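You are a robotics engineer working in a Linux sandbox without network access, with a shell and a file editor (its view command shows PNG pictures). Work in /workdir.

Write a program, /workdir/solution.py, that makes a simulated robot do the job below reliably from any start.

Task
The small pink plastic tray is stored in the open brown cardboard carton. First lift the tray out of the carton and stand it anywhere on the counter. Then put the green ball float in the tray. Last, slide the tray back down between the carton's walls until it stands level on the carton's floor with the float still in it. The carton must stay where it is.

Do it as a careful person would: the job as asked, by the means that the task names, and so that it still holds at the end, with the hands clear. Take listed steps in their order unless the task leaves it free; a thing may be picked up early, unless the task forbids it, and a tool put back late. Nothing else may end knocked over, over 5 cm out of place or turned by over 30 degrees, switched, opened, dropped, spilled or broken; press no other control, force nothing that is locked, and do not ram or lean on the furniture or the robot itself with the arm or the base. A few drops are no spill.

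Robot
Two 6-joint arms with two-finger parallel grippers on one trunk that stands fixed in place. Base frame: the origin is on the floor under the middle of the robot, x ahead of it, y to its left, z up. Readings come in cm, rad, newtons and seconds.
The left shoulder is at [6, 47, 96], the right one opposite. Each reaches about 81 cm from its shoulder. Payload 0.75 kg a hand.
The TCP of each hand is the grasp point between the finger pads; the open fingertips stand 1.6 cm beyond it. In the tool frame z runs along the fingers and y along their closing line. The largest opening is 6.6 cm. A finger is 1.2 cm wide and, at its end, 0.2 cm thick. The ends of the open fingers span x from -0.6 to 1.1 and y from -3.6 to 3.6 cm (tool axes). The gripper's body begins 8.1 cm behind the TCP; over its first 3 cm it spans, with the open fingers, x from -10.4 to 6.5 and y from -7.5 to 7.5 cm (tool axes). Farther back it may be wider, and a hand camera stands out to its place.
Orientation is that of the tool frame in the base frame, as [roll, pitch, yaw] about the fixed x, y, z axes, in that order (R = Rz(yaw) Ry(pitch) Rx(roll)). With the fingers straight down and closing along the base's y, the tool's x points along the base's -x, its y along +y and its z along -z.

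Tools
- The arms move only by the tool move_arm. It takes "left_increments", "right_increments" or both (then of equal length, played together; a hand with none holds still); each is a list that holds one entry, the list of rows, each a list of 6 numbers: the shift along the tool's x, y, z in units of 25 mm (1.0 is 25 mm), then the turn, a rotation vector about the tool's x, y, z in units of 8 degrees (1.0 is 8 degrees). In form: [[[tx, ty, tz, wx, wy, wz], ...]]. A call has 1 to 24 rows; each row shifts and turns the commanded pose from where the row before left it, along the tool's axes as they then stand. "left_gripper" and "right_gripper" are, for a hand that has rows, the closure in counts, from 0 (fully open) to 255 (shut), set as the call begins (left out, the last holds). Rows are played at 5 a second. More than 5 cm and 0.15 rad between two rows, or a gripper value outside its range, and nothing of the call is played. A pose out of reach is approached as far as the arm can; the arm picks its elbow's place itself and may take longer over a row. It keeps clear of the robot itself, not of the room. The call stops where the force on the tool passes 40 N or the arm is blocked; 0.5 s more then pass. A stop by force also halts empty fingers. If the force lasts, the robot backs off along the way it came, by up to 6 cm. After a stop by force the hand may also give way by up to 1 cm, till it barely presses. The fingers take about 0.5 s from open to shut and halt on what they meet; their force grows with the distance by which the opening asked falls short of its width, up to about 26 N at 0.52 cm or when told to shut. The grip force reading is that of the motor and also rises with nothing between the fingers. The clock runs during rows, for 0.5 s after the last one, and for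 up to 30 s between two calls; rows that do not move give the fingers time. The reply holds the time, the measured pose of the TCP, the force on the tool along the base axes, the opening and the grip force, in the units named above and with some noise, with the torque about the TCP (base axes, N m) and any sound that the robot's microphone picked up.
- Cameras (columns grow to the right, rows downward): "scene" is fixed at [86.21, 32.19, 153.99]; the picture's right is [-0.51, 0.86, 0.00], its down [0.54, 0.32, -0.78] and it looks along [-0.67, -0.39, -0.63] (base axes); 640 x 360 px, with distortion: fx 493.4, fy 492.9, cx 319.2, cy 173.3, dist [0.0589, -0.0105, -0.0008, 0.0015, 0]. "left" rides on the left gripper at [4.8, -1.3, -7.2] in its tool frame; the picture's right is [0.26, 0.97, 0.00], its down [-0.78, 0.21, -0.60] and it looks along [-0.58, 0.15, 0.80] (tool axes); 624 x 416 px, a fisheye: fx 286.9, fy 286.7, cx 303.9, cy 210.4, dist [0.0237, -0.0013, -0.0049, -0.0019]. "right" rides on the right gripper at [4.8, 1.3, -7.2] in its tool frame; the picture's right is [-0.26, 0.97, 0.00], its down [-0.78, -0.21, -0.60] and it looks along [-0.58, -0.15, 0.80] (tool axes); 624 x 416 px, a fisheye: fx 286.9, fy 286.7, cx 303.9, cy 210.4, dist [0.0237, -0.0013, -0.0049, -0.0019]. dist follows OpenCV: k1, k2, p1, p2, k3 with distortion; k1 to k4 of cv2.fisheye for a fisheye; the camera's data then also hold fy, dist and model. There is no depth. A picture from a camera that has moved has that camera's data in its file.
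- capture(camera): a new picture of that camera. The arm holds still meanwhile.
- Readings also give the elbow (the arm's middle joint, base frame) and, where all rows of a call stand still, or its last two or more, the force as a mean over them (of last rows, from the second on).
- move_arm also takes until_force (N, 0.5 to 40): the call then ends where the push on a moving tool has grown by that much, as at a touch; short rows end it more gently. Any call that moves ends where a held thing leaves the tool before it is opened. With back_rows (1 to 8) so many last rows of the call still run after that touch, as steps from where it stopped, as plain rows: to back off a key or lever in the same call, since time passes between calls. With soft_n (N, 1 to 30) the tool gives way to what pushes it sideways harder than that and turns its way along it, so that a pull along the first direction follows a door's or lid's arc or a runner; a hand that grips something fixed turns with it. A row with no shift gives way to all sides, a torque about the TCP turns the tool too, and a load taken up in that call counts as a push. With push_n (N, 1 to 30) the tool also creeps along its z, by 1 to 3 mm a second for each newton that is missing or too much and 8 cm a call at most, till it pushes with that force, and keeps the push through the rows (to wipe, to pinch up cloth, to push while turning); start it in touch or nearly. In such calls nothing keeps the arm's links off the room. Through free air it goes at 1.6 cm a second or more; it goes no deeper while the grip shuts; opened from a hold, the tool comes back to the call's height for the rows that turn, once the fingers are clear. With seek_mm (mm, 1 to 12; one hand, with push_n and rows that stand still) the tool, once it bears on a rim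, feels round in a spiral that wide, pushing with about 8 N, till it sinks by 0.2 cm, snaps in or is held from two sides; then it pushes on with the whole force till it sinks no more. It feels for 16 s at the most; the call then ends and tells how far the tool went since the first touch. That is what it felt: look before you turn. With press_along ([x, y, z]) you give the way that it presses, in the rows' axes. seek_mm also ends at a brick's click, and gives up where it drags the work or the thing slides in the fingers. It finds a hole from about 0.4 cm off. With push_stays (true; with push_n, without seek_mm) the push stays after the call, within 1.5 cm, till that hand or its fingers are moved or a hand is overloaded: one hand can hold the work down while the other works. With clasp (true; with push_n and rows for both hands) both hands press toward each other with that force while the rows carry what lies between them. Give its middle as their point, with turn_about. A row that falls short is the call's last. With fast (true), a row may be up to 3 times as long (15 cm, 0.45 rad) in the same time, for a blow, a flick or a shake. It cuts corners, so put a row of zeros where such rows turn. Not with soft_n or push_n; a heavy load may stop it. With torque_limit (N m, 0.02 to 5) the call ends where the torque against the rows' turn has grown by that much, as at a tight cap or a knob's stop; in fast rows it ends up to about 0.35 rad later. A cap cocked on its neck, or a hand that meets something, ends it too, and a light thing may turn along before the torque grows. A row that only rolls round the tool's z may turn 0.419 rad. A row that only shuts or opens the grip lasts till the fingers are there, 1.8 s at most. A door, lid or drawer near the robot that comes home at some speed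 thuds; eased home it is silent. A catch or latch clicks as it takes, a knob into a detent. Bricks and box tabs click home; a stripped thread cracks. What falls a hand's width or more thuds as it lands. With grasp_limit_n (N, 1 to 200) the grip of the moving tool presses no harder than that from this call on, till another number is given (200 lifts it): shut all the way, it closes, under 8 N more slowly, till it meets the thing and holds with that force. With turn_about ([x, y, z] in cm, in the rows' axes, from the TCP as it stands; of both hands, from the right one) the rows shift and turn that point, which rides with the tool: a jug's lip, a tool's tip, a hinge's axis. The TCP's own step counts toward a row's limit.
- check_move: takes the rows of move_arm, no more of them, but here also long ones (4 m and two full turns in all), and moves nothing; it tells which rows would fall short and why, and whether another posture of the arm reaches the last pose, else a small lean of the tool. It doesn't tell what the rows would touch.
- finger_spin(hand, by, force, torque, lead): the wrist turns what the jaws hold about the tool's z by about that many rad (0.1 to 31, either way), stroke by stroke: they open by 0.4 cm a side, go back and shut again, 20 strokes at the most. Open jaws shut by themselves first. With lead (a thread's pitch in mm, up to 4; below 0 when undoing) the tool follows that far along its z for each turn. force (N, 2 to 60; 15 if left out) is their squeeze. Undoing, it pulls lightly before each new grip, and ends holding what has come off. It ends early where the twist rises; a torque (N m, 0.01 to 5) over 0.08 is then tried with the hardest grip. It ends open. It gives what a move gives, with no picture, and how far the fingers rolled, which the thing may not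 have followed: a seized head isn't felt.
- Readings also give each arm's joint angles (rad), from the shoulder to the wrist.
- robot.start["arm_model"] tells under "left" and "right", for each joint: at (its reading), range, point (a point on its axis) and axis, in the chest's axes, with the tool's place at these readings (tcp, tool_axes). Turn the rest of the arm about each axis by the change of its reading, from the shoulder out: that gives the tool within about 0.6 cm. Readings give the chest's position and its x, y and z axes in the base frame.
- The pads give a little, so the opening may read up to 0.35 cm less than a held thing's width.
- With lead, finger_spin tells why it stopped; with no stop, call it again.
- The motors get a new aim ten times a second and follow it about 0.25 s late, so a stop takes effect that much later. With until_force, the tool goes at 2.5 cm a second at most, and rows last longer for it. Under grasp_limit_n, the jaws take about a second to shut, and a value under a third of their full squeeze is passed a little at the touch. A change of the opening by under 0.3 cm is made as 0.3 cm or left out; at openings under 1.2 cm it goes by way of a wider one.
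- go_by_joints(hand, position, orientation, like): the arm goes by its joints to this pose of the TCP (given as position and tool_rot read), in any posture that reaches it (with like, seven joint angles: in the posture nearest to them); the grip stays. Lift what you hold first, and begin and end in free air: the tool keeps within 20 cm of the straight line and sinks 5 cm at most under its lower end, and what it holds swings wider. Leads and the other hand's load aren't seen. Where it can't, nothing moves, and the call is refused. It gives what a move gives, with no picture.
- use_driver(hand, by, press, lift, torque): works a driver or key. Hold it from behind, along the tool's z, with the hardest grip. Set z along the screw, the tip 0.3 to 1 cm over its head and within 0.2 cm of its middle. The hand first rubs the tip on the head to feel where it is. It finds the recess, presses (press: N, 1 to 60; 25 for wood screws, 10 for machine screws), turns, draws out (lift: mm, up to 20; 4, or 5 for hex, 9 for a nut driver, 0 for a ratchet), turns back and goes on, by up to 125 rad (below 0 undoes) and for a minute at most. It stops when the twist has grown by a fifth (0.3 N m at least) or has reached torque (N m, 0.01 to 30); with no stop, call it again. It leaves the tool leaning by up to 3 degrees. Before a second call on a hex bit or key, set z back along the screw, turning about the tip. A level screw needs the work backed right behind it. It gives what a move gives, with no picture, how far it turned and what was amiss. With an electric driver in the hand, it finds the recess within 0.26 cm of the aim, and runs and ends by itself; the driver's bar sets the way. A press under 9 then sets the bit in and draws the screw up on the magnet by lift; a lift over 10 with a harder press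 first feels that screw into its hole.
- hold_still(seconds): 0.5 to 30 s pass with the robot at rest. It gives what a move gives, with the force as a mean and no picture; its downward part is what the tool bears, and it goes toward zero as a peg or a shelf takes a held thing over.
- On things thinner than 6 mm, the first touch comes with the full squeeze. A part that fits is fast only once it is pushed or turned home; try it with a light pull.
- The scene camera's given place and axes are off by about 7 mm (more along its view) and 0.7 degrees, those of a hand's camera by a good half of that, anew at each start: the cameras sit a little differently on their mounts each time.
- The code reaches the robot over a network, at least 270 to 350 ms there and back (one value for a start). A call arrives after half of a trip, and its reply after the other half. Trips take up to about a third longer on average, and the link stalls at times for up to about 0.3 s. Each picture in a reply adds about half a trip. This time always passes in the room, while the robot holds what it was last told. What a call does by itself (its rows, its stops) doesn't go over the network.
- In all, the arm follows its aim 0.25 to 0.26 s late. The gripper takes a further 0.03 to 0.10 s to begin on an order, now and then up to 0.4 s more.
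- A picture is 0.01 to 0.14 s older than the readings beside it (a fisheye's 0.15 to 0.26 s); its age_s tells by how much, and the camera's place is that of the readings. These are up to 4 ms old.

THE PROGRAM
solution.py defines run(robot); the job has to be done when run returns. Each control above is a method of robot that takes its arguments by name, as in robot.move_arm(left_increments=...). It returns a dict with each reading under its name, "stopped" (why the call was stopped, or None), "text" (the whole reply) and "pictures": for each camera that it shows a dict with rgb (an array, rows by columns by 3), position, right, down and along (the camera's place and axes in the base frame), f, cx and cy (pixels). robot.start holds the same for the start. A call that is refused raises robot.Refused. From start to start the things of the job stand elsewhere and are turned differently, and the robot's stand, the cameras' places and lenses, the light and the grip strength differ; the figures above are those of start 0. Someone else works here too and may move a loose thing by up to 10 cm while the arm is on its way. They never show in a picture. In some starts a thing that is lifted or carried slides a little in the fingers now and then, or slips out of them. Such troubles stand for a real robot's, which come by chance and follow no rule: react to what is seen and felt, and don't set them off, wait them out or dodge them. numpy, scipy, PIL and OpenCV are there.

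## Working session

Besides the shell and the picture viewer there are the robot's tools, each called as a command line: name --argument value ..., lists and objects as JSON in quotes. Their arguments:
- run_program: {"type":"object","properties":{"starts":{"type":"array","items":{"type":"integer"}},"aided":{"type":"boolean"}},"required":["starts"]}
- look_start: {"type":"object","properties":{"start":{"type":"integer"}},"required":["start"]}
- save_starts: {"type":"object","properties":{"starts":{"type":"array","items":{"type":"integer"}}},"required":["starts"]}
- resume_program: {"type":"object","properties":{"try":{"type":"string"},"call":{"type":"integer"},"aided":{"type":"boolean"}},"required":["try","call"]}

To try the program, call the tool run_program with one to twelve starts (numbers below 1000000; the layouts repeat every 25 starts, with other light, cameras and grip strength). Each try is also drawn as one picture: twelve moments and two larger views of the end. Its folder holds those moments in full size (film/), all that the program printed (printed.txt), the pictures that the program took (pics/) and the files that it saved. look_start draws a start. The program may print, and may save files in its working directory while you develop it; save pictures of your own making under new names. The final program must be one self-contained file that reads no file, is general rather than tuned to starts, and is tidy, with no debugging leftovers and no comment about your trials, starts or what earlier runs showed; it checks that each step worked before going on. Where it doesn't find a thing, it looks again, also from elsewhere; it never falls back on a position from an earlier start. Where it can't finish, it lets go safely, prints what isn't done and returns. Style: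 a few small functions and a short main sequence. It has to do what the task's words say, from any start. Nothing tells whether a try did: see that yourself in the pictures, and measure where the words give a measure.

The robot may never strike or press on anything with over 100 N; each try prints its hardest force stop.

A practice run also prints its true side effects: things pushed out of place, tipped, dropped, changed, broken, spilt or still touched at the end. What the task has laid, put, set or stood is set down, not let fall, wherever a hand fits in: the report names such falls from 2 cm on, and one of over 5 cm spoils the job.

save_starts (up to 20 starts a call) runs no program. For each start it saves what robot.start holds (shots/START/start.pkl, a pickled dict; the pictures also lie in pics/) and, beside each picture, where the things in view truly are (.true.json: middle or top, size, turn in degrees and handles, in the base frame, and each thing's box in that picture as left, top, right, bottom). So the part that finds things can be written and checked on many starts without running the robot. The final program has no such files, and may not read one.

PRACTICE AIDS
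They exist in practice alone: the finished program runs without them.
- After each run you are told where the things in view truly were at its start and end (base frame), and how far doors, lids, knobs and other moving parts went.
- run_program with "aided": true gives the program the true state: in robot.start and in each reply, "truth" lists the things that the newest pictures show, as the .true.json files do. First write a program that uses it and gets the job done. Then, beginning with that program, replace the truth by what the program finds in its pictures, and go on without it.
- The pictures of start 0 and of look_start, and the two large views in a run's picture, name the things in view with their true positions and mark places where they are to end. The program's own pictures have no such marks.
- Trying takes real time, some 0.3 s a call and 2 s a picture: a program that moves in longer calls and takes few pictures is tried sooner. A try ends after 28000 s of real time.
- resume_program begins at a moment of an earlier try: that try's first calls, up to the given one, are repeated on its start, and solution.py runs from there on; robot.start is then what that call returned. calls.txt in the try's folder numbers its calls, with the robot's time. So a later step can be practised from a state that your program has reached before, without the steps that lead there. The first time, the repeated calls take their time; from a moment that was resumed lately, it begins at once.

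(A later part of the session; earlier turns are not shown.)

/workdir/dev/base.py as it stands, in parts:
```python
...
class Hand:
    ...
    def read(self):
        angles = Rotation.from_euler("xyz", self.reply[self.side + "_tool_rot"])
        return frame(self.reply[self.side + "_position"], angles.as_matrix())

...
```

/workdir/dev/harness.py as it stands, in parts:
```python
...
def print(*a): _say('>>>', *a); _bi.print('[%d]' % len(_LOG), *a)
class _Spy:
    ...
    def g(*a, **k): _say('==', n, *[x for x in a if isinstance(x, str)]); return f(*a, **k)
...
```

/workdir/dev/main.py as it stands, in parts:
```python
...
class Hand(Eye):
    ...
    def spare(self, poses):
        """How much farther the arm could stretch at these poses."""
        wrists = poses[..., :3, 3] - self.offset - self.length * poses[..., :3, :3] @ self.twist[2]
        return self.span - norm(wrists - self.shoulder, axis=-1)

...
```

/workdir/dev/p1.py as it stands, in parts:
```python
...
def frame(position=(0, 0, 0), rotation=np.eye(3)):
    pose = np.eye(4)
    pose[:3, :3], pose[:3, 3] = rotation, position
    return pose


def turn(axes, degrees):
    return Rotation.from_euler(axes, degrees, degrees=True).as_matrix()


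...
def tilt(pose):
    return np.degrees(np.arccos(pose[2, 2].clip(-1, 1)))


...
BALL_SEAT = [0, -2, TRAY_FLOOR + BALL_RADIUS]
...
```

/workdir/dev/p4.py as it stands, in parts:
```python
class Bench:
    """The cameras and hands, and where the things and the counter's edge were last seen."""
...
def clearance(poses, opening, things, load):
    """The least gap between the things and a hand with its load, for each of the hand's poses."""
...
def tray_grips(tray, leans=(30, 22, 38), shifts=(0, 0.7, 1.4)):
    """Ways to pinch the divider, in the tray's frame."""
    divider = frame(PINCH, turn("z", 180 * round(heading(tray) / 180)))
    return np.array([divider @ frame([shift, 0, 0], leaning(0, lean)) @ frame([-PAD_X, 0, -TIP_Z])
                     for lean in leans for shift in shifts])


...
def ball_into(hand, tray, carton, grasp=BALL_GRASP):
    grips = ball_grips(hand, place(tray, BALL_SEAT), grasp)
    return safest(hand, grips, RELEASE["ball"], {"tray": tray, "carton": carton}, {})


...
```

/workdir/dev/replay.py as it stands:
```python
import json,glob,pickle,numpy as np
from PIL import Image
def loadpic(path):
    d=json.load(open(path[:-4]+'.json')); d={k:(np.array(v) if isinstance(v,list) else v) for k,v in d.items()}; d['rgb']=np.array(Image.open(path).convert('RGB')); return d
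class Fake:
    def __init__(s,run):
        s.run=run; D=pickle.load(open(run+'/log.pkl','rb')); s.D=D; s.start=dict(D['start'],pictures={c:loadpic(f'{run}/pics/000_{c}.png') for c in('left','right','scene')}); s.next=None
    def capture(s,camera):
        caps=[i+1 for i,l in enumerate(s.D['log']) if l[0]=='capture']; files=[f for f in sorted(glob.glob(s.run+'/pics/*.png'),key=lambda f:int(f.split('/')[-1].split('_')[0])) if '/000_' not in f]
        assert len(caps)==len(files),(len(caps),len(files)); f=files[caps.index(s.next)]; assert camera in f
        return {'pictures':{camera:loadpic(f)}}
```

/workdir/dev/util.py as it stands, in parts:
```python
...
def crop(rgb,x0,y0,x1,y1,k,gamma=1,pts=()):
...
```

resume_program --try "runs/013_start22" --call 71 --aided true

```text
start 22: the program ran to its end; ended at 265 s after 75 calls; force stops 0; side effects: ball float on the floor; pink box is still touched; picture: runs/035_start22/film.png
truly, at the start (base frame, cm): pink desk tray middle [44.9, 7.0, 94.2], turned -90.0 degrees; glass counter top [81.5, -5.0, 92.0], turned -90.0 degrees; ball float middle [48.6, -10.7, 94.1], turned 16.0 degrees; line carton top [44.9, 7.0, 92.4], turned 0.0 degrees; open line carton middle [44.9, 7.0, 94.7], turned 0.0 degrees
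truly, at the end (base frame, cm): pink desk tray middle [42.7, -10.6, 101.1], turned -102.0 degrees; glass counter top [81.5, -5.0, 92.0], turned -90.0 degrees; ball float middle [41.9, 17.7, 2.1], turned 168.0 degrees; line carton top [44.9, 7.0, 92.4], turned 0.0 degrees; open line carton middle [44.9, 7.0, 94.7], turned 0.0 degrees; steel washer dish middle [73.0, -40.0, 92.7], turned -90.0 degrees
squeeze 7 .[y-2.0 s0.4 m0.2].....[y-1.9 s-0.1 m29.0]
```

```bash
cd /workdir/dev; cat > t_seat.py <<'E'
for f in ('p1','p2','p3','p4'): exec(open(f+'.py').read())
from replay import *
np.set_printoptions(precision=2,suppress=True,linewidth=220)
B=Bench(Fake('../runs/005_start0')); C=frame([45,12,92])
for spot in (frame([42.6,-5,92]),frame([39.1,-6,92],turn('z',-10)),frame([33.6,-2,92])):
  for y in (-2,-1,-.5,0,.3):
    BALL_SEAT[1]=y; p,r=ball_into(B.right,spot,C); g=spot@tray_grips(spot)[0]
    print(spot[:2,3],y,'risk %.2f az %.0f lean %.0f clear %.2f'%(r,np.degrees(np.arctan2(p[1,2],p[0,2])),180-tilt(p),clearance(p[None],4.9,{'tray':spot,'carton':C},{})[0]),'spare %.1f'%B.right.spare(p),'left finger to ball %.2f'%clearance(g[None],1.4,{'ball':spot@frame(BALL_SEAT)},{})[0])
E
python t_seat.py; python - <<'E'
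from PIL import Image
import glob
fs=sorted(glob.glob('/workdir/runs/013_start22/pics/*right.png')); print([f[-14:] for f in fs][:12])
ims=[Image.open(f).crop((180,60,440,300)).resize((520,480),Image.LANCZOS) for f in fs[2:5]]
S=Image.new('RGB',(1560,480)); [S.paste(im,(520*i,0)) for i,im in enumerate(ims)]; S.save('/tmp/a.png')
E
```

```text
[42.6 -5. ] -2 risk 0.24 az -2 lean 30 clear 0.56 spare 9.6 left finger to ball 2.39
[42.6 -5. ] -1 risk 0.14 az -2 lean 30 clear 0.83 spare 8.9 left finger to ball 1.67
[42.6 -5. ] -0.5 risk 0.25 az 13 lean 20 clear 0.61 spare 7.6 left finger to ball 1.21
[42.6 -5. ] 0 risk 0.27 az 13 lean 20 clear 0.59 spare 7.3 left finger to ball 0.75
[42.6 -5. ] 0.3 risk 0.40 az 13 lean 30 clear 0.36 spare 9.8 left finger to ball 0.47
[39.1 -6. ] -2 risk 0.19 az -15 lean 30 clear 0.64 spare 10.4 left finger to ball 2.39
[39.1 -6. ] -1 risk 0.16 az -14 lean 30 clear 0.75 spare 9.6 left finger to ball 1.67
[39.1 -6. ] -0.5 risk 0.17 az 1 lean 20 clear 0.72 spare 9.4 left finger to ball 1.21
[39.1 -6. ] 0 risk 0.23 az 1 lean 20 clear 0.60 spare 8.9 left finger to ball 0.75
[39.1 -6. ] 0.3 risk 0.40 az 1 lean 30 clear 0.34 spare 10.8 left finger to ball 0.47
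[33.6 -2. ] -2 risk 0.13 az -8 lean 20 clear 0.88 spare 8.9 left finger to ball 2.39
[33.6 -2. ] -1 risk 0.12 az 8 lean 20 clear 0.87 spare 9.7 left finger to ball 1.67
[33.6 -2. ] -0.5 risk 0.13 az 8 lean 20 clear 0.86 spare 9.3 left finger to ball 1.21
[33.6 -2. ] 0 risk 0.27 az 8 lean 30 clear 0.49 spare 10.9 left finger to ball 0.75
[33.6 -2. ] 0.3 risk 0.47 az 9 lean 20 clear 0.31 spare 8.6 left finger to ball 0.47
['/000_right.png', '/003_right.png', '/015_right.png', '/017_right.png', '/020_right.png', '/026_right.png', '/065_right.png', '/067_right.png', '/074_right.png', '/119_right.png', '/127_right.png', '/135_right.png']
```

View /tmp/a.png

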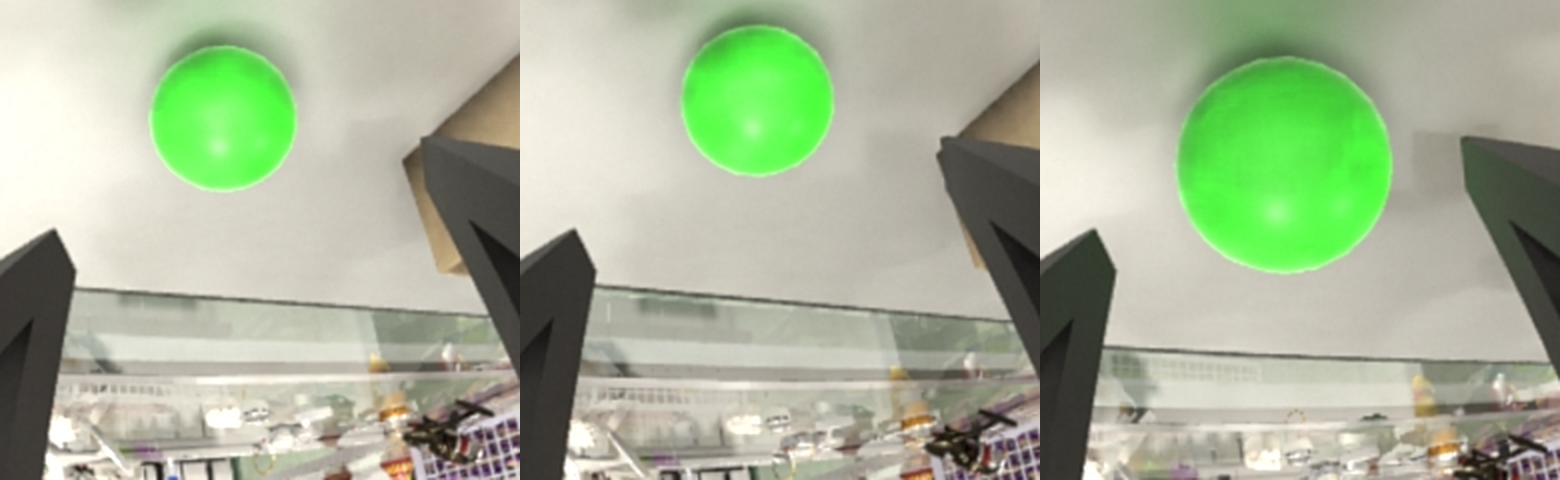

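```bash
cd /workdir/dev && ls -la && cat build.sh && wc -l p*.py harness.py && cat p1.py p2.py
```

```text
total 284
drwxr-xr-x 2 agent agent  4096 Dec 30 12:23 .
drwxr-xr-x 8 agent agent  4096 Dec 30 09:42 ..
-rw-r--r-- 1 agent agent  1394 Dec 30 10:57 b_stress.py
-rw-r--r-- 1 agent agent 12567 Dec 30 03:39 base.py
-rw-r--r-- 1 agent agent 12567 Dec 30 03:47 base_old.py
-rw-r--r-- 1 agent agent   133 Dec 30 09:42 build.sh
-rw-r--r-- 1 agent agent     1 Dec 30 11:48 counter
-rw-r--r-- 1 agent agent  3705 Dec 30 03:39 exp1.py
-rw-r--r-- 1 agent agent   896 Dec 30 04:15 exp2.py
-rw-r--r-- 1 agent agent  2055 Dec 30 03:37 fit1.py
-rw-r--r-- 1 agent agent  1688 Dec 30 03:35 geo.py
-rw-r--r-- 1 agent agent  4555 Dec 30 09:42 harness.py
-rw-r--r-- 1 agent agent  1417 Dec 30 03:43 lag.py
-rw-r--r-- 1 agent agent   431 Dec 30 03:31 layouts.py
-rw-r--r-- 1 agent agent 39692 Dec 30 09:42 main.py
-rw-r--r-- 1 agent agent  1027 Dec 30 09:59 mkrep.py
-rw-r--r-- 1 agent agent  1122 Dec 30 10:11 mkres.py
-rw-r--r-- 1 agent agent  1780 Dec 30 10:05 mkvar.py
-rw-r--r-- 1 agent agent  2652 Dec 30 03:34 mount.py
-rw-r--r-- 1 agent agent  1527 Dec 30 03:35 mount2.py
-rw-r--r-- 1 agent agent 12659 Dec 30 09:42 p1.py
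-rw-r--r-- 1 agent agent  4790 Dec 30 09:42 p2.py
-rw-r--r-- 1 agent agent  6252 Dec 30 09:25 p3.py
-rw-r--r-- 1 agent agent 15991 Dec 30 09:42 p4.py
-rw-r--r-- 1 agent agent   858 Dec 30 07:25 replay.py
-rw-r--r-- 1 agent agent  1759 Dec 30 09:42 rl.py
-rw-r--r-- 1 agent agent 19703 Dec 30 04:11 scenefits.pkl
-rw-r--r-- 1 agent agent  2331 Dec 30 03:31 search.py
-rw-r--r-- 1 agent agent  3554 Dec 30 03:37 see.py
-rw-r--r-- 1 agent agent   848 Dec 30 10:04 slides.py
-rw-r--r-- 1 agent agent  1635 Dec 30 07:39 t_ball.py
-rw-r--r-- 1 agent agent   955 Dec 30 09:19 t_carve.py
-rw-r--r-- 1 agent agent  1459 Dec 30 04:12 t_chan.py
-rw-r--r-- 1 agent agent   481 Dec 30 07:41 t_cl.py
-rw-r--r-- 1 agent agent  1872 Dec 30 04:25 t_edge.py
-rw-r--r-- 1 agent agent   722 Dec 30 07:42 t_held.py
-rw-r--r-- 1 agent agent  1002 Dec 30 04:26 t_look.py
-rw-r--r-- 1 agent agent  1418 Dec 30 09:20 t_plan.py
-rw-r--r-- 1 agent agent  2060 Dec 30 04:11 t_scene.py
-rw-r--r-- 1 agent agent   684 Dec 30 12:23 t_seat.py
-rw-r--r-- 1 agent agent  1243 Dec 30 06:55 t_tmp.py
-rw-r--r-- 1 agent agent   617 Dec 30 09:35 tl.py
-rw-r--r-- 1 agent agent   940 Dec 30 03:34 util.py
cd /workdir/dev; cat p1.py p2.py p3.py p4.py > main.py; cat main.py harness.py > ../solution.py; python -m py_compile ../solution.py
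  280 p1.py
   80 p2.py
  133 p3.py
  348 p4.py
   66 harness.py
  907 total
"""Lift the tray out of the carton, put the ball float in it, and put it back.

Lengths are in cm. A pose is a 4 x 4 matrix in the base frame. The joint
readings miss the true hand by degrees, so every picture of a hand camera is
used to fit the hand and the things together, by their outlines.
"""
import functools
import itertools

import cv2
import numpy as np
from numpy.linalg import inv, norm
from scipy.ndimage import gaussian_filter, gaussian_filter1d, map_coordinates
from scipy.spatial import ConvexHull
from scipy.spatial.transform import Rotation


# ---------------------------------------------------------------- geometry

def frame(position=(0, 0, 0), rotation=np.eye(3)):
    pose = np.eye(4)
    pose[:3, :3], pose[:3, 3] = rotation, position
    return pose


def turn(axes, degrees):
    return Rotation.from_euler(axes, degrees, degrees=True).as_matrix()


def rotvec(rotation):
    return Rotation.from_matrix(rotation).as_rotvec()


def place(pose, points):
    return np.asarray(points) @ pose[:3, :3].T + pose[:3, 3]


def nudge(pose, step):
    """The pose shifted by step[:3] and turned about its origin by step[3:]."""
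    return frame(pose[:3, 3] + step[:3], cv2.Rodrigues(np.array(step[3:], float))[0] @ pose[:3, :3])


def raised(pose, height):
    return frame([0, 0, height]) @ pose


def heading(pose):
    return np.degrees(np.arctan2(pose[1, 0], pose[0, 0]))


def tilt(pose):
    return np.degrees(np.arccos(pose[2, 2].clip(-1, 1)))


def levelled(pose):
    return frame(pose[:3, 3], turn("z", heading(pose)))


def step_between(a, b):
    return np.r_[b[:3, 3] - a[:3, 3], rotvec(b[:3, :3] @ a[:3, :3].T)]


def leaning(azimuth, lean):
    """Fingers down, leaning toward the azimuth, and closing level across it."""
    return turn("yz", [180 - lean, azimuth])


HALF_TURN = frame(rotation=turn("z", 180))


def box(xs, ys, zs):
    return np.array(list(itertools.product(xs, ys, zs)), float)


def walls(x, y, height, thickness):
    return [part for s in (-1, 1) for part in (box([s * (x - thickness), s * x], [-y, y], [0, height]),
                                               box([-x, x], [s * (y - thickness), s * y], [0, height]))]


def ring(x, y, z, step):
    """Points round a level rectangle."""
    xs, ys = (np.linspace(-half, half, round(2 * half / step) + 1) for half in (x, y))
    return np.vstack([box(xs, [-y, y], [z]), box([-x, x], ys, [z])])


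def gap(points, part):
    """About how far the points lie outside a convex part."""
    planes, flat = np.unique(ConvexHull(part).equations.round(4), axis=0), points.reshape(-1, 3)
    return functools.reduce(np.maximum, (flat @ plane[:3] + plane[3] for plane in planes)).reshape(points.shape[:-1])


# ------------------------------------------------------------------ shapes
# Each shape is a list of convex parts. The tray's and the carton's origin is
# the middle of the underside, with y along the length.

COUNTER = 92.0
CARTON_HEIGHT, CARTON_FLOOR = 5.5, 0.4
TRAY_RIM, TRAY_FLOOR = 2.75, 0.4
DIVIDER_Y, DIVIDER_TOP = 4.33, 3.6
BALL_RADIUS, BALL_OUTLINE = 2.1, 2.18
FULL_OPENING = 6.6
JOINT_PLAY = np.radians([0.15, 1.05, 0, 0.5, 0.3, 0.3, 0.3])

_CORNER = [(2.43 + 0.6 * np.cos(a), 5.93 + 0.6 * np.sin(a)) for a in np.radians([0, 30, 60, 90])]
_SPHERE = np.vstack([turn("yz", [a, b])[:, 2] for a in range(3, 180, 6) for b in range(a, a + 360, 12)])
SHAPES = {
    "carton": [box([-5.75, 5.75], [-8, 8], [0, CARTON_HEIGHT])],
    "tray": [np.vstack([box([inset - x, x - inset], [inset - y, y - inset], [z])
                        for x, y in _CORNER for z, inset in ((0, 0.2), (TRAY_RIM, 0))]),
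             box([-2.8, 2.8], [DIVIDER_Y - 0.2, DIVIDER_Y + 0.2], [1, DIVIDER_TOP])],
    "ball": [BALL_OUTLINE * _SPHERE],
}
WALLS = {"carton": walls(5.75, 8, CARTON_HEIGHT, 0.3),
         "tray": walls(3, 6.5, TRAY_RIM, 0.2) + SHAPES["tray"][1:] + [box([-2.8, 2.8], [-6.3, 6.3], [0, 0.2])],
         "ball": [1.05 * BALL_RADIUS * _SPHERE[::11]]}
CARTON_SHADE = box([-5, 5], [-7.5, 7.5], [0, 2.4])
FINGER_TIP = np.vstack([box([-0.2, 0.77], [0, 0.25], [1.57]),
                        [[1.86, 2.46, -3.7], [2.0, 0.5, -3.7], [-2.09, 0.52, -3.7], [-1.5, 2.4, -3.7]]])
FINGER_ROOT = np.vstack([box([-2.5, x], [0.3, 2.5], [z]) for x, z in ((1.9, -3.2), (2.65, -4.4), (3.1, -5.3), (3.1, -7))])
PALM = [box([-3.5, 3.5], [-7.5, 7.5], [-8.1, -14]), box([-3.5, 6.5], [-3.5, 3.5], [-6.8, -14])]
PAD_X, TIP_Z = 0.29, 1.57

# For keeping clear: each thing as one convex bulk, and as points on its walls.
BULK = {"carton": SHAPES["carton"][0], "tray": box([-3, 3], [-6.5, 6.5], [0, TRAY_RIM]), "ball": WALLS["ball"][0]}
SKIN = {"carton": np.vstack([ring(5.6, 7.85, z, 0.5) for z in (2, 4, CARTON_HEIGHT)]), "ball": BULK["ball"],
        "tray": np.vstack([ring(2.85, 6.35, TRAY_RIM, 0.3), box(np.arange(-2.8, 2.9, 0.4), [DIVIDER_Y], [DIVIDER_TOP])])}
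TRAY_OUTLINE = ring(3, 6.5, 2, 1.5)

# For gripping: the width between the pads, the openings before and after, and the squeeze in newtons.
WIDTH = {"tray": 0.3, "ball": 4.1}
OPEN = {"tray": 1.4, "ball": FULL_OPENING}
RELEASE = {"tray": 1.3, "ball": 4.9}
TOUCH, SQUEEZE = 7, {"tray": 200, "ball": 15}
ROOM = {"carton": 1.0, "ball": 2.2}
HEADROOM, ROUNDS = 1.4, 8
BALL_GRASP = np.array([0.1, 0, 0.1])
PINCH = np.array([0, DIVIDER_Y, 1.9])
BALL_SEAT = [0, -2, TRAY_FLOOR + BALL_RADIUS]


def finger_pair(part, opening):
    return [(part + [0, opening / 2, 0]) * [1, side, 1] for side in (-1, 1)]


def pinched(grasp):
    """The tray's pose in the tool frame, put right so that its divider lies flat between the pads."""
    divider = grasp @ frame(PINCH)
    return nudge(divider, np.r_[0, -divider[1, 3], 0, np.cross(divider[:3, 1], [0, divider[1, 1], 0])]) @ frame(-PINCH)


# ------------------------------------------------------------------ seeing
# How far each thing's pose may be off, and how many pixels to search in each round of a fit.
SLACK = {"carton": [3, 3, 0, 0, 0, 0.3], "tray": [1.5, 1.5, 0.3, 0.03, 0.03, 0.3], "ball": [1.5, 1.5, 0.3, 0, 0, 0]}
HELD_SLACK = {"tray": [0.6, 0.03, 0.6, 0.004, 0.01, 0.004], "ball": [0.6, 0.6, 0.6, 0, 0, 0]}
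FEWEST_POINTS, LEAST_SHARE = {"carton": 16, "tray": 16, "ball": 10}, {"carton": 0.55, "tray": 0.42, "ball": 0.55}
CLEAR_SHARE = 0.78
NEAR, FAR = (10, 6, 3, 3), (36, 24, 14, 8, 4, 3, 3)
EDGE_CONTRAST = 0.02


class View:
    """A picture, its lens, and how strongly each pixel has each thing's colour."""

    def __init__(self, picture):
        self.lens = picture
        axes = np.column_stack([picture[k] for k in ("right", "down", "along")])
        self.pose = frame(picture["position"], Rotation.from_matrix(axes).as_matrix())
        rgb = picture["rgb"].astype(np.float32)
        top = rgb.max(2)
        grey = rgb[(top > 70) & (top < 250) & (rgb.min(2) > 0.72 * top)]
        self.rgb = rgb / np.median(grey / grey.mean(1, keepdims=True), 0)
        r, g, b = self.rgb.transpose(2, 0, 1)
        pink, green = ((r + b) / 2 - g).clip(0), (g - np.maximum(r, b)).clip(0)
        brown = 60 * np.log((np.minimum(r, 1.3 * g) + 20) / (b + 20)).clip(0)
        dark = -40 * np.log(self.rgb.mean(2) + 60)
        self.colour = {"tray": pink, "ball": g - (r + b) / 2, "carton": brown, "fingers": dark}
        self.patches = {"tray": pink > 0.15 * (top + 20), "ball": green > 0.25 * (top + 20)}
        self.patches["carton"] = self.patches["tray"] | (brown > 12)

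    def project(self, camera, points):
        p, k = place(inv(camera), points), self.lens["dist"]
        if self.lens["model"] == "fisheye":
            off_axis = norm(p[:, :2], axis=1, keepdims=True) + 1e-9
            angle = np.arctan2(off_axis, p[:, 2:]).clip(0, 1.5)
            xy = p[:, :2] / off_axis * angle * np.polyval([*k[::-1], 1], angle ** 2)
        else:
            xy = (p[:, :2] / p[:, 2:].clip(1)).clip(-1.5, 1.5)
            r2 = (xy ** 2).sum(1, keepdims=True)
            xy = (xy * (np.polyval([k[4], k[1], k[0], 1], r2) + 2 * (xy @ k[[3, 2]])[:, None])
                  + r2 * k[[3, 2]])
        return xy * [self.lens["f"], self.lens["fy"]] + [self.lens["cx"], self.lens["cy"]]

    def covers(self, pixels):
        inside = ((pixels > 3) & (pixels < np.array(self.rgb.shape[1::-1]) - 4)).all(1)
        if self.lens["model"] == "fisheye":
            inside &= norm(pixels - [self.lens["cx"], self.lens["cy"]], axis=1) < 1.04 * self.lens["f"]
        return inside


def sample(image, pixels):
    return map_coordinates(image, [pixels[..., 1], pixels[..., 0]], order=1, mode="nearest")


def hidden(eye, points, part, margin, depth=1.0):
    """Which sight lines meet the convex part, up to depth times their length."""
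    planes = ConvexHull(part).equations
    start, slope = planes[:, :3] @ eye + planes[:, 3] - margin, (points - eye) @ planes[:, :3].T
    t = -start / np.where(abs(slope) < 1e-9, 1e-9, slope)
    return np.where(slope < 0, t, 0).max(1, initial=0) < np.where(slope >= 0, t, depth).min(1, initial=depth)


def outline(eye, part, per_radian):
    """Points along a convex part's outline as seen from eye, with tangents and outward normals."""
    corners = np.vstack([eye, part])
    hull = ConvexHull(corners)
    found = [np.empty((0, 9))]
    for facet, plane in zip(hull.simplices, hull.equations):
        if 0 in facet:
            a, b = corners[facet[facet > 0]]
            count = int(np.ceil(per_radian * norm((a - eye) / norm(a - eye) - (b - eye) / norm(b - eye))))
            found += [np.r_[a + (b - a) * (i + 0.5) / count, b - a, plane[:3]] for i in range(count)]
    return np.hsplit(np.vstack(found), 3)


def find_edges(view, camera, colour, parts, blockers, reach):
    """Visible outline points, their normals in the picture, and where the colour ends along these."""
    eye, found = camera[:3, 3], []
    for part in parts:
        points, tangents, normals = outline(eye, part, view.lens["f"] / 3)
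        keep = view.covers(view.project(camera, points))
        for other in parts:
            if other is not part:
                keep &= ~hidden(eye, points, other, 0.03, depth=9)
        for blocker in blockers:
            keep &= ~hidden(eye, points, blocker, 0.15)
        found.append(np.hstack([points, tangents, normals])[keep])
    points, tangents, normals = np.hsplit(np.vstack(found), 3)
    pixels = view.project(camera, points)
    across = (view.project(camera, points + 1e-3 * tangents) - pixels) @ [[0, 1], [-1, 0]]
    across *= (across * (view.project(camera, points + 1e-2 * normals) - pixels)).sum(1, keepdims=True)
    across /= norm(across, axis=1, keepdims=True) + 1e-30
    steps = np.arange(-reach - 2, reach + 2.1, 0.5)
    profile = sample(colour, pixels[:, None] + steps[:, None] * across[:, None])
    fall = -2 * gaussian_filter1d(profile, 2, order=1, mode="nearest")
    best = fall[:, 4:-4].argmax(1) + 4
    before, peak, after = (fall[np.arange(len(best)), best + i] for i in (-1, 0, 1))
    shift = steps[best] + 0.25 * np.clip((after - before) / (2 * peak - before - after + 1e-9), -1, 1)
    return points, across, pixels + shift[:, None] * across, peak > 2.5


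def fit(view, mount, poses, slack, name, parts, blockers, reaches):
    """Moves the poses until a shape's outline lies on the picture's edges.

    poses["rig"] carries the camera at mount. slack tells how far a pose may
    be off along and about its own axes, and blockers(poses) what can hide the shape.
    Returns the poses, and how many outline points match and should be in sight.
    """
    spread = np.concatenate(list(slack.values()))

    def posed(x):
        steps = (x * spread).reshape(-1, 6)
        return {**poses, **{key: poses[key] @ nudge(np.eye(4), step) for key, step in zip(slack, steps)}}

    def misses(x):
        now = posed(x)
        return ((view.project(now["rig"] @ mount, place(now[name], points)) - edges) * across).sum(1)

    x = np.zeros(len(spread))
    for reach in reaches:
        now = posed(x)
        points, across, edges, strong = find_edges(view, now["rig"] @ mount, view.colour[name],
                                                   [place(now[name], part) for part in parts], blockers(now), reach)
        points = place(inv(now[name]), points)
        miss, step = misses(x), np.zeros(len(x))
        slope = np.array([misses(x + 1e-3 * e) - miss for e in np.eye(len(x))]).T / 1e-3
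        for scale in reach * np.array([1, 0.5, 0.25, 0.25]):
            weighted = slope.T * strong / (1 + ((miss + slope @ step) / scale) ** 2) ** 2 / max(1, reach / 5) ** 2
            step = -np.linalg.solve(weighted @ slope + np.eye(len(x)), weighted @ miss + x)
        x += step
    return posed(x), int((strong & (abs(misses(x)) < 1.5)).sum()), len(points)


def colour_patches(view, camera, name):
    """Where on the counter the patches of a thing's colour and rough size lie."""
    grid = box(np.arange(15, 90, 0.4), np.arange(-70, 70, 0.4), [COUNTER + BALL_RADIUS])
    pixels = view.project(camera, grid)
    mask = (view.covers(pixels) & sample(view.patches[name], pixels)).reshape(-1, 350).astype(np.uint8)
    count, labels = cv2.connectedComponents(cv2.morphologyEx(mask, cv2.MORPH_CLOSE, np.ones((3, 3))))
    footprint = np.ptp(SHAPES[name][0], axis=0)[:2].prod() / 0.4 ** 2
    patches = [grid[labels.ravel() == i] for i in range(1, count)]
    return [(p.min(0) + p.max(0)) / 2 for p in patches if 0.15 * footprint < len(p) < 4 * footprint]


def divider_ridge(view, camera, tray):
    """How clearly a bright ridge runs where this pose has the divider's top."""
    lines = box(np.linspace(-2, 2, 15), DIVIDER_Y + np.arange(-0.8, 0.81, 0.1), [DIVIDER_TOP])
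    pixels = view.project(camera, place(tray, lines))
    profile = np.median(np.log(sample(view.rgb[..., 0], pixels) + 20).reshape(15, -1), axis=0)
    return (profile[5:-5] - np.maximum(profile[:-10], profile[10:])).max() * view.covers(pixels).all()


def green_in_tray(view, camera, tray):
    """Whether some of the ball shows in the tray, however much of it the fingers hide."""
    pixels = view.project(camera, place(tray, box(np.arange(-2, 2.1, 0.5), np.arange(-6, 4, 0.5), [TRAY_RIM])))
    return sample(view.patches["ball"], pixels).sum() >= 3


def locate(view, eye, poses, name, radius, least):
    """The poses with a thing fitted where it was, or else within radius of there; None if it isn't seen.

    The carton stays put, so its outline serves to correct the camera's pose.
    """
    def blockers(now):
        parts = [place(now["rig"], finger) for finger in eye.fingers()]
        parts += [place(now[other], wall) for other in now.keys() - {name, "rig"} for wall in WALLS[other]]
        return parts + ([place(now["carton"], CARTON_SHADE)] if name == "tray" and "carton" in now else [])

    def attempt(guess, slack, reaches):
        found, matched, expected = fit(view, eye.mount, {**poses, name: guess}, slack, name, SHAPES[name],
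                                       blockers, reaches)
        return matched / expected if matched >= FEWEST_POINTS[name] else 0, found

    rig = {"rig": eye.slack} if name == "carton" else {}
    loose = {name: (HELD_SLACK if name in eye.load else SLACK)[name]}
    camera, fits = poses["rig"] @ eye.mount, []
    for reaches in (NEAR, FAR) if name in poses else ():
        fits.append(attempt(poses[name], rig or loose, reaches))
        if fits[-1][0] > 0.85:
            return fits[-1][1]
    for middle in colour_patches(view, camera, name) if name not in eye.load else ():
        if name not in poses or norm(middle - poses[name][:3, 3]) < radius:
            guesses = [frame(middle)] if name == "ball" else [
                frame([*middle[:2], COUNTER + (name == "tray") * CARTON_FLOOR / 2], turn("z", yaw)) for yaw in (-60, -30, 0, 30, 60, 90)]
            share, found = max((attempt(guess, {**rig, **loose}, FAR) for guess in guesses), key=lambda f: f[0])
            if name == "tray":
                found[name] = max(found[name], found[name] @ HALF_TURN, key=lambda p: divider_ridge(view, camera, p))
            fits.append((0.85 * share * (share > 0.65), found))
    share, found = max(fits, key=lambda f: f[0], default=(0, None))
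    return found if share > least else None


def counter_edge(view, hand, carton):
    """The first long line on the robot's side of the carton, as a frame whose x points onto the counter."""
    camera, depths, grey = hand.pose @ hand.mount, np.arange(-2, -24, -0.2), np.log(view.rgb.mean(2) + 20)
    blockers = [place(hand.pose, part) for part in hand.fingers()] + [place(carton, 1.15 * BULK["carton"])]

    def contrast(line):
        points = place(line, box(depths, np.arange(-25, 25, 0.5), [0]))
        pixels = view.project(camera, points)
        change = abs(gaussian_filter(sample(grey, pixels).reshape(len(depths), -1), (1, 2), order=(1, 0)))
        change[~view.covers(pixels).reshape(change.shape)] = 1
        clear = ~np.any([hidden(camera[:3, 3], points, part, 0.2) for part in blockers], 0).reshape(change.shape)
        return np.array([np.sort(row[keep])[keep.sum() // 3] if keep.sum() > 30 else 0
                         for row, keep in zip(change, clear)])

    lines = [frame(carton[:3, 3], turn("z", angle)) for angle in range(-10, 11)]
    contrasts = np.array([np.append(contrast(line)[:-1], 1) for line in lines])
    first = np.argmax(contrasts.max(0) > 1.4 * EDGE_CONTRAST)
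    best = contrasts[:, first:first + 12].max(1).argmax()
    return lines[best] @ frame([depths[np.argmax(contrasts[best] > EDGE_CONTRAST)], 0, 0])
```

```bash
cd /workdir/dev && cat p3.py
```

```text
# -------------------------------------------------------- cameras and arms

class Trouble(Exception):
    """A step did not come out as it should."""


class Eye:
    """A camera, and what its pictures have told about the error of its readings."""

    def __init__(self, robot, name):
        self.robot, self.name, self.load = robot, name, {}
        self.mount = self.read_mount = np.eye(4)
        self.offset, self.twist = np.zeros(3), np.eye(3)
        self.slack = [1] * 3 + [0.01] * 3

    @property
    def pose(self):
        return frame(self.read[:3, 3] + self.offset, self.read[:3, :3] @ self.twist)

    def learn(self, pose):
        self.offset, self.twist = pose[:3, 3] - self.read[:3, 3], self.read[:3, :3].T @ pose[:3, :3]

    def capture(self):
        view = View(self.robot.capture(camera=self.name)["pictures"][self.name])
        self.read = view.pose @ inv(self.read_mount)
        return view

    def fingers(self):
        return []


class Hand(Eye):
    """An arm with its camera. load holds the poses, in the tool frame, of what it carries."""

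    def __init__(self, robot, name):
        super().__init__(robot, name)
        self.note(robot.start)
        self.command, self.play, self.calibrated = self.read, np.zeros(7), False
        self.mount = self.read_mount = inv(self.read) @ View(robot.start["pictures"][name]).pose
        self.slack = [0.7] * 3 + [0.05] * 3
        self.arm = {key: np.array(value) for key, value in robot.start["arm_model"][name].items()}
        shoulder, elbow, wrist = self.arm["point"][[1, 3, 5]]
        self.shoulder = shoulder + robot.start["chest position"]
        self.span, self.length = norm(elbow - shoulder) + norm(wrist - elbow), norm(self.arm["tcp"] - wrist)
        self.home = frame(self.shoulder * [1, 0.65, 1] + [26, 0, 16], leaning(0, 0))

    def note(self, reply):
        angles = Rotation.from_euler("xyz", reply[self.name + "_tool_rot"])
        self.read = frame(reply[self.name + "_position"], angles.as_matrix())
        self.opening, self.joints = reply[self.name + "_grip_width"], np.array(reply[self.name + "_joint angles"])

    @property
    def held(self):
        return next(iter(self.load), None)

    @property
    def grasp(self):
        return self.load.get(self.held, np.eye(4))

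    def fingers(self):
        return finger_pair(FINGER_TIP, self.opening) + finger_pair(FINGER_ROOT, self.opening)

    def calibrate(self):
        """Finds the camera's true place on the hand from the fingers' outlines."""
        poses, matched, expected = fit(self.capture(), np.eye(4), {"rig": self.mount, "fingers": np.eye(4)},
                                       {"rig": [0.4] * 3 + [0.007] * 3}, "fingers", self.fingers()[:2],
                                       lambda _: self.fingers()[2:], (35, 20, 10, 5, 3, 3))
        self.calibrated = matched > 0.7 * expected
        if self.calibrated:
            self.mount = poses["rig"]

    def spare(self, poses):
        """How much farther the arm could stretch at these poses."""
        wrists = poses[..., :3, 3] - self.offset - self.length * poses[..., :3, :3] @ self.twist[2]
        return self.span - norm(wrists - self.shoulder, axis=-1)

    def within_reach(self, pose):
        """The pose, leaned away from the shoulder as far as it takes to get there."""
        axis = np.cross(pose[:3, 2], pose[:3, 3] - self.shoulder)
        for _ in range(70):
            if self.spare(pose) < 1:
                pose = nudge(pose, np.r_[0, 0, 0, 0.01 * axis / norm(axis)])
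        return pose

    def jacobian(self, joints):
        pose, hinges = np.eye(4), []
        for axis, point, angle in zip(self.arm["axis"], self.arm["point"], joints - self.arm["at"]):
            hinges.append((pose[:3, :3] @ axis, place(pose, point)))
            pose = pose @ nudge(frame(point), np.r_[0, 0, 0, axis * angle]) @ frame(-point)
        return np.array([np.r_[np.cross(axis, place(pose, self.arm["tcp"]) - point), axis] for axis, point in hinges]).T

    def send(self, rows, **options):
        """Plays the rows, and tells whether they ran to their end."""
        reply = self.robot.move_arm(**{self.name + "_increments": [rows]}, **options)
        self.note(reply)
        if reply["stopped"]:
            self.command, self.play = self.read, np.zeros(7)
        if self.load and self.opening < 0.4 * WIDTH[self.held]:
            name, self.load = self.held, {}
            raise Trouble(f"the {name} slipped out of the fingers")
        return not reply["stopped"]

    def grip(self, opening, **options):
        counts = round(255 * (1 - opening / FULL_OPENING))
        self.send([[0] * 6] * 4, **{self.name + "_gripper": counts}, **options)

    def move(self, goal, pace):
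        """A straight move, with each joint's command leading by what its friction holds back."""
        step = step_between(self.pose, self.within_reach(goal))
        count = int(np.clip(np.ceil(max(norm(step[:3]) / pace, norm(step[3:]) / 0.08)), 2, 24))
        joints, path, weight = self.joints, [self.command], np.array([1, 1, 1, 20, 20, 20])
        lead = self.jacobian(joints) @ self.play
        for i in range(1, count + 1):
            jacobian = self.jacobian(joints)
            weighted = jacobian.T * weight ** 2
            turns = np.linalg.solve(weighted @ jacobian + 0.5 * np.eye(7), weighted @ step / count)
            joints = joints + turns
            self.play = (self.play + (10 * turns).clip(-JOINT_PLAY, JOINT_PLAY)).clip(-JOINT_PLAY, JOINT_PLAY)
            path.append(nudge(path[0], step * i / count + jacobian @ self.play - lead))
        self.command = path[-1]
        legs = [inv(a) @ b for a, b in zip(path, path[1:])]
        return self.send([[*(leg[:3, 3] / 2.5), *(np.degrees(rotvec(leg[:3, :3])) / 8)] for leg in legs])

    def go(self, goal, pace=2.0, runs=2):
        """Moves to the goal. Near full stretch friction alone can trip the force stop, so a stop is tried again."""
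        for _ in range(7):
            runs -= self.move(goal, pace)
            miss, pace = norm((self.pose - goal)[:3, 3]), 1.0
            if miss < 0.35 or runs < (miss < 1.8):
                break
        if miss > 1.8:
            raise Trouble(f"the {self.name} hand is blocked")
```

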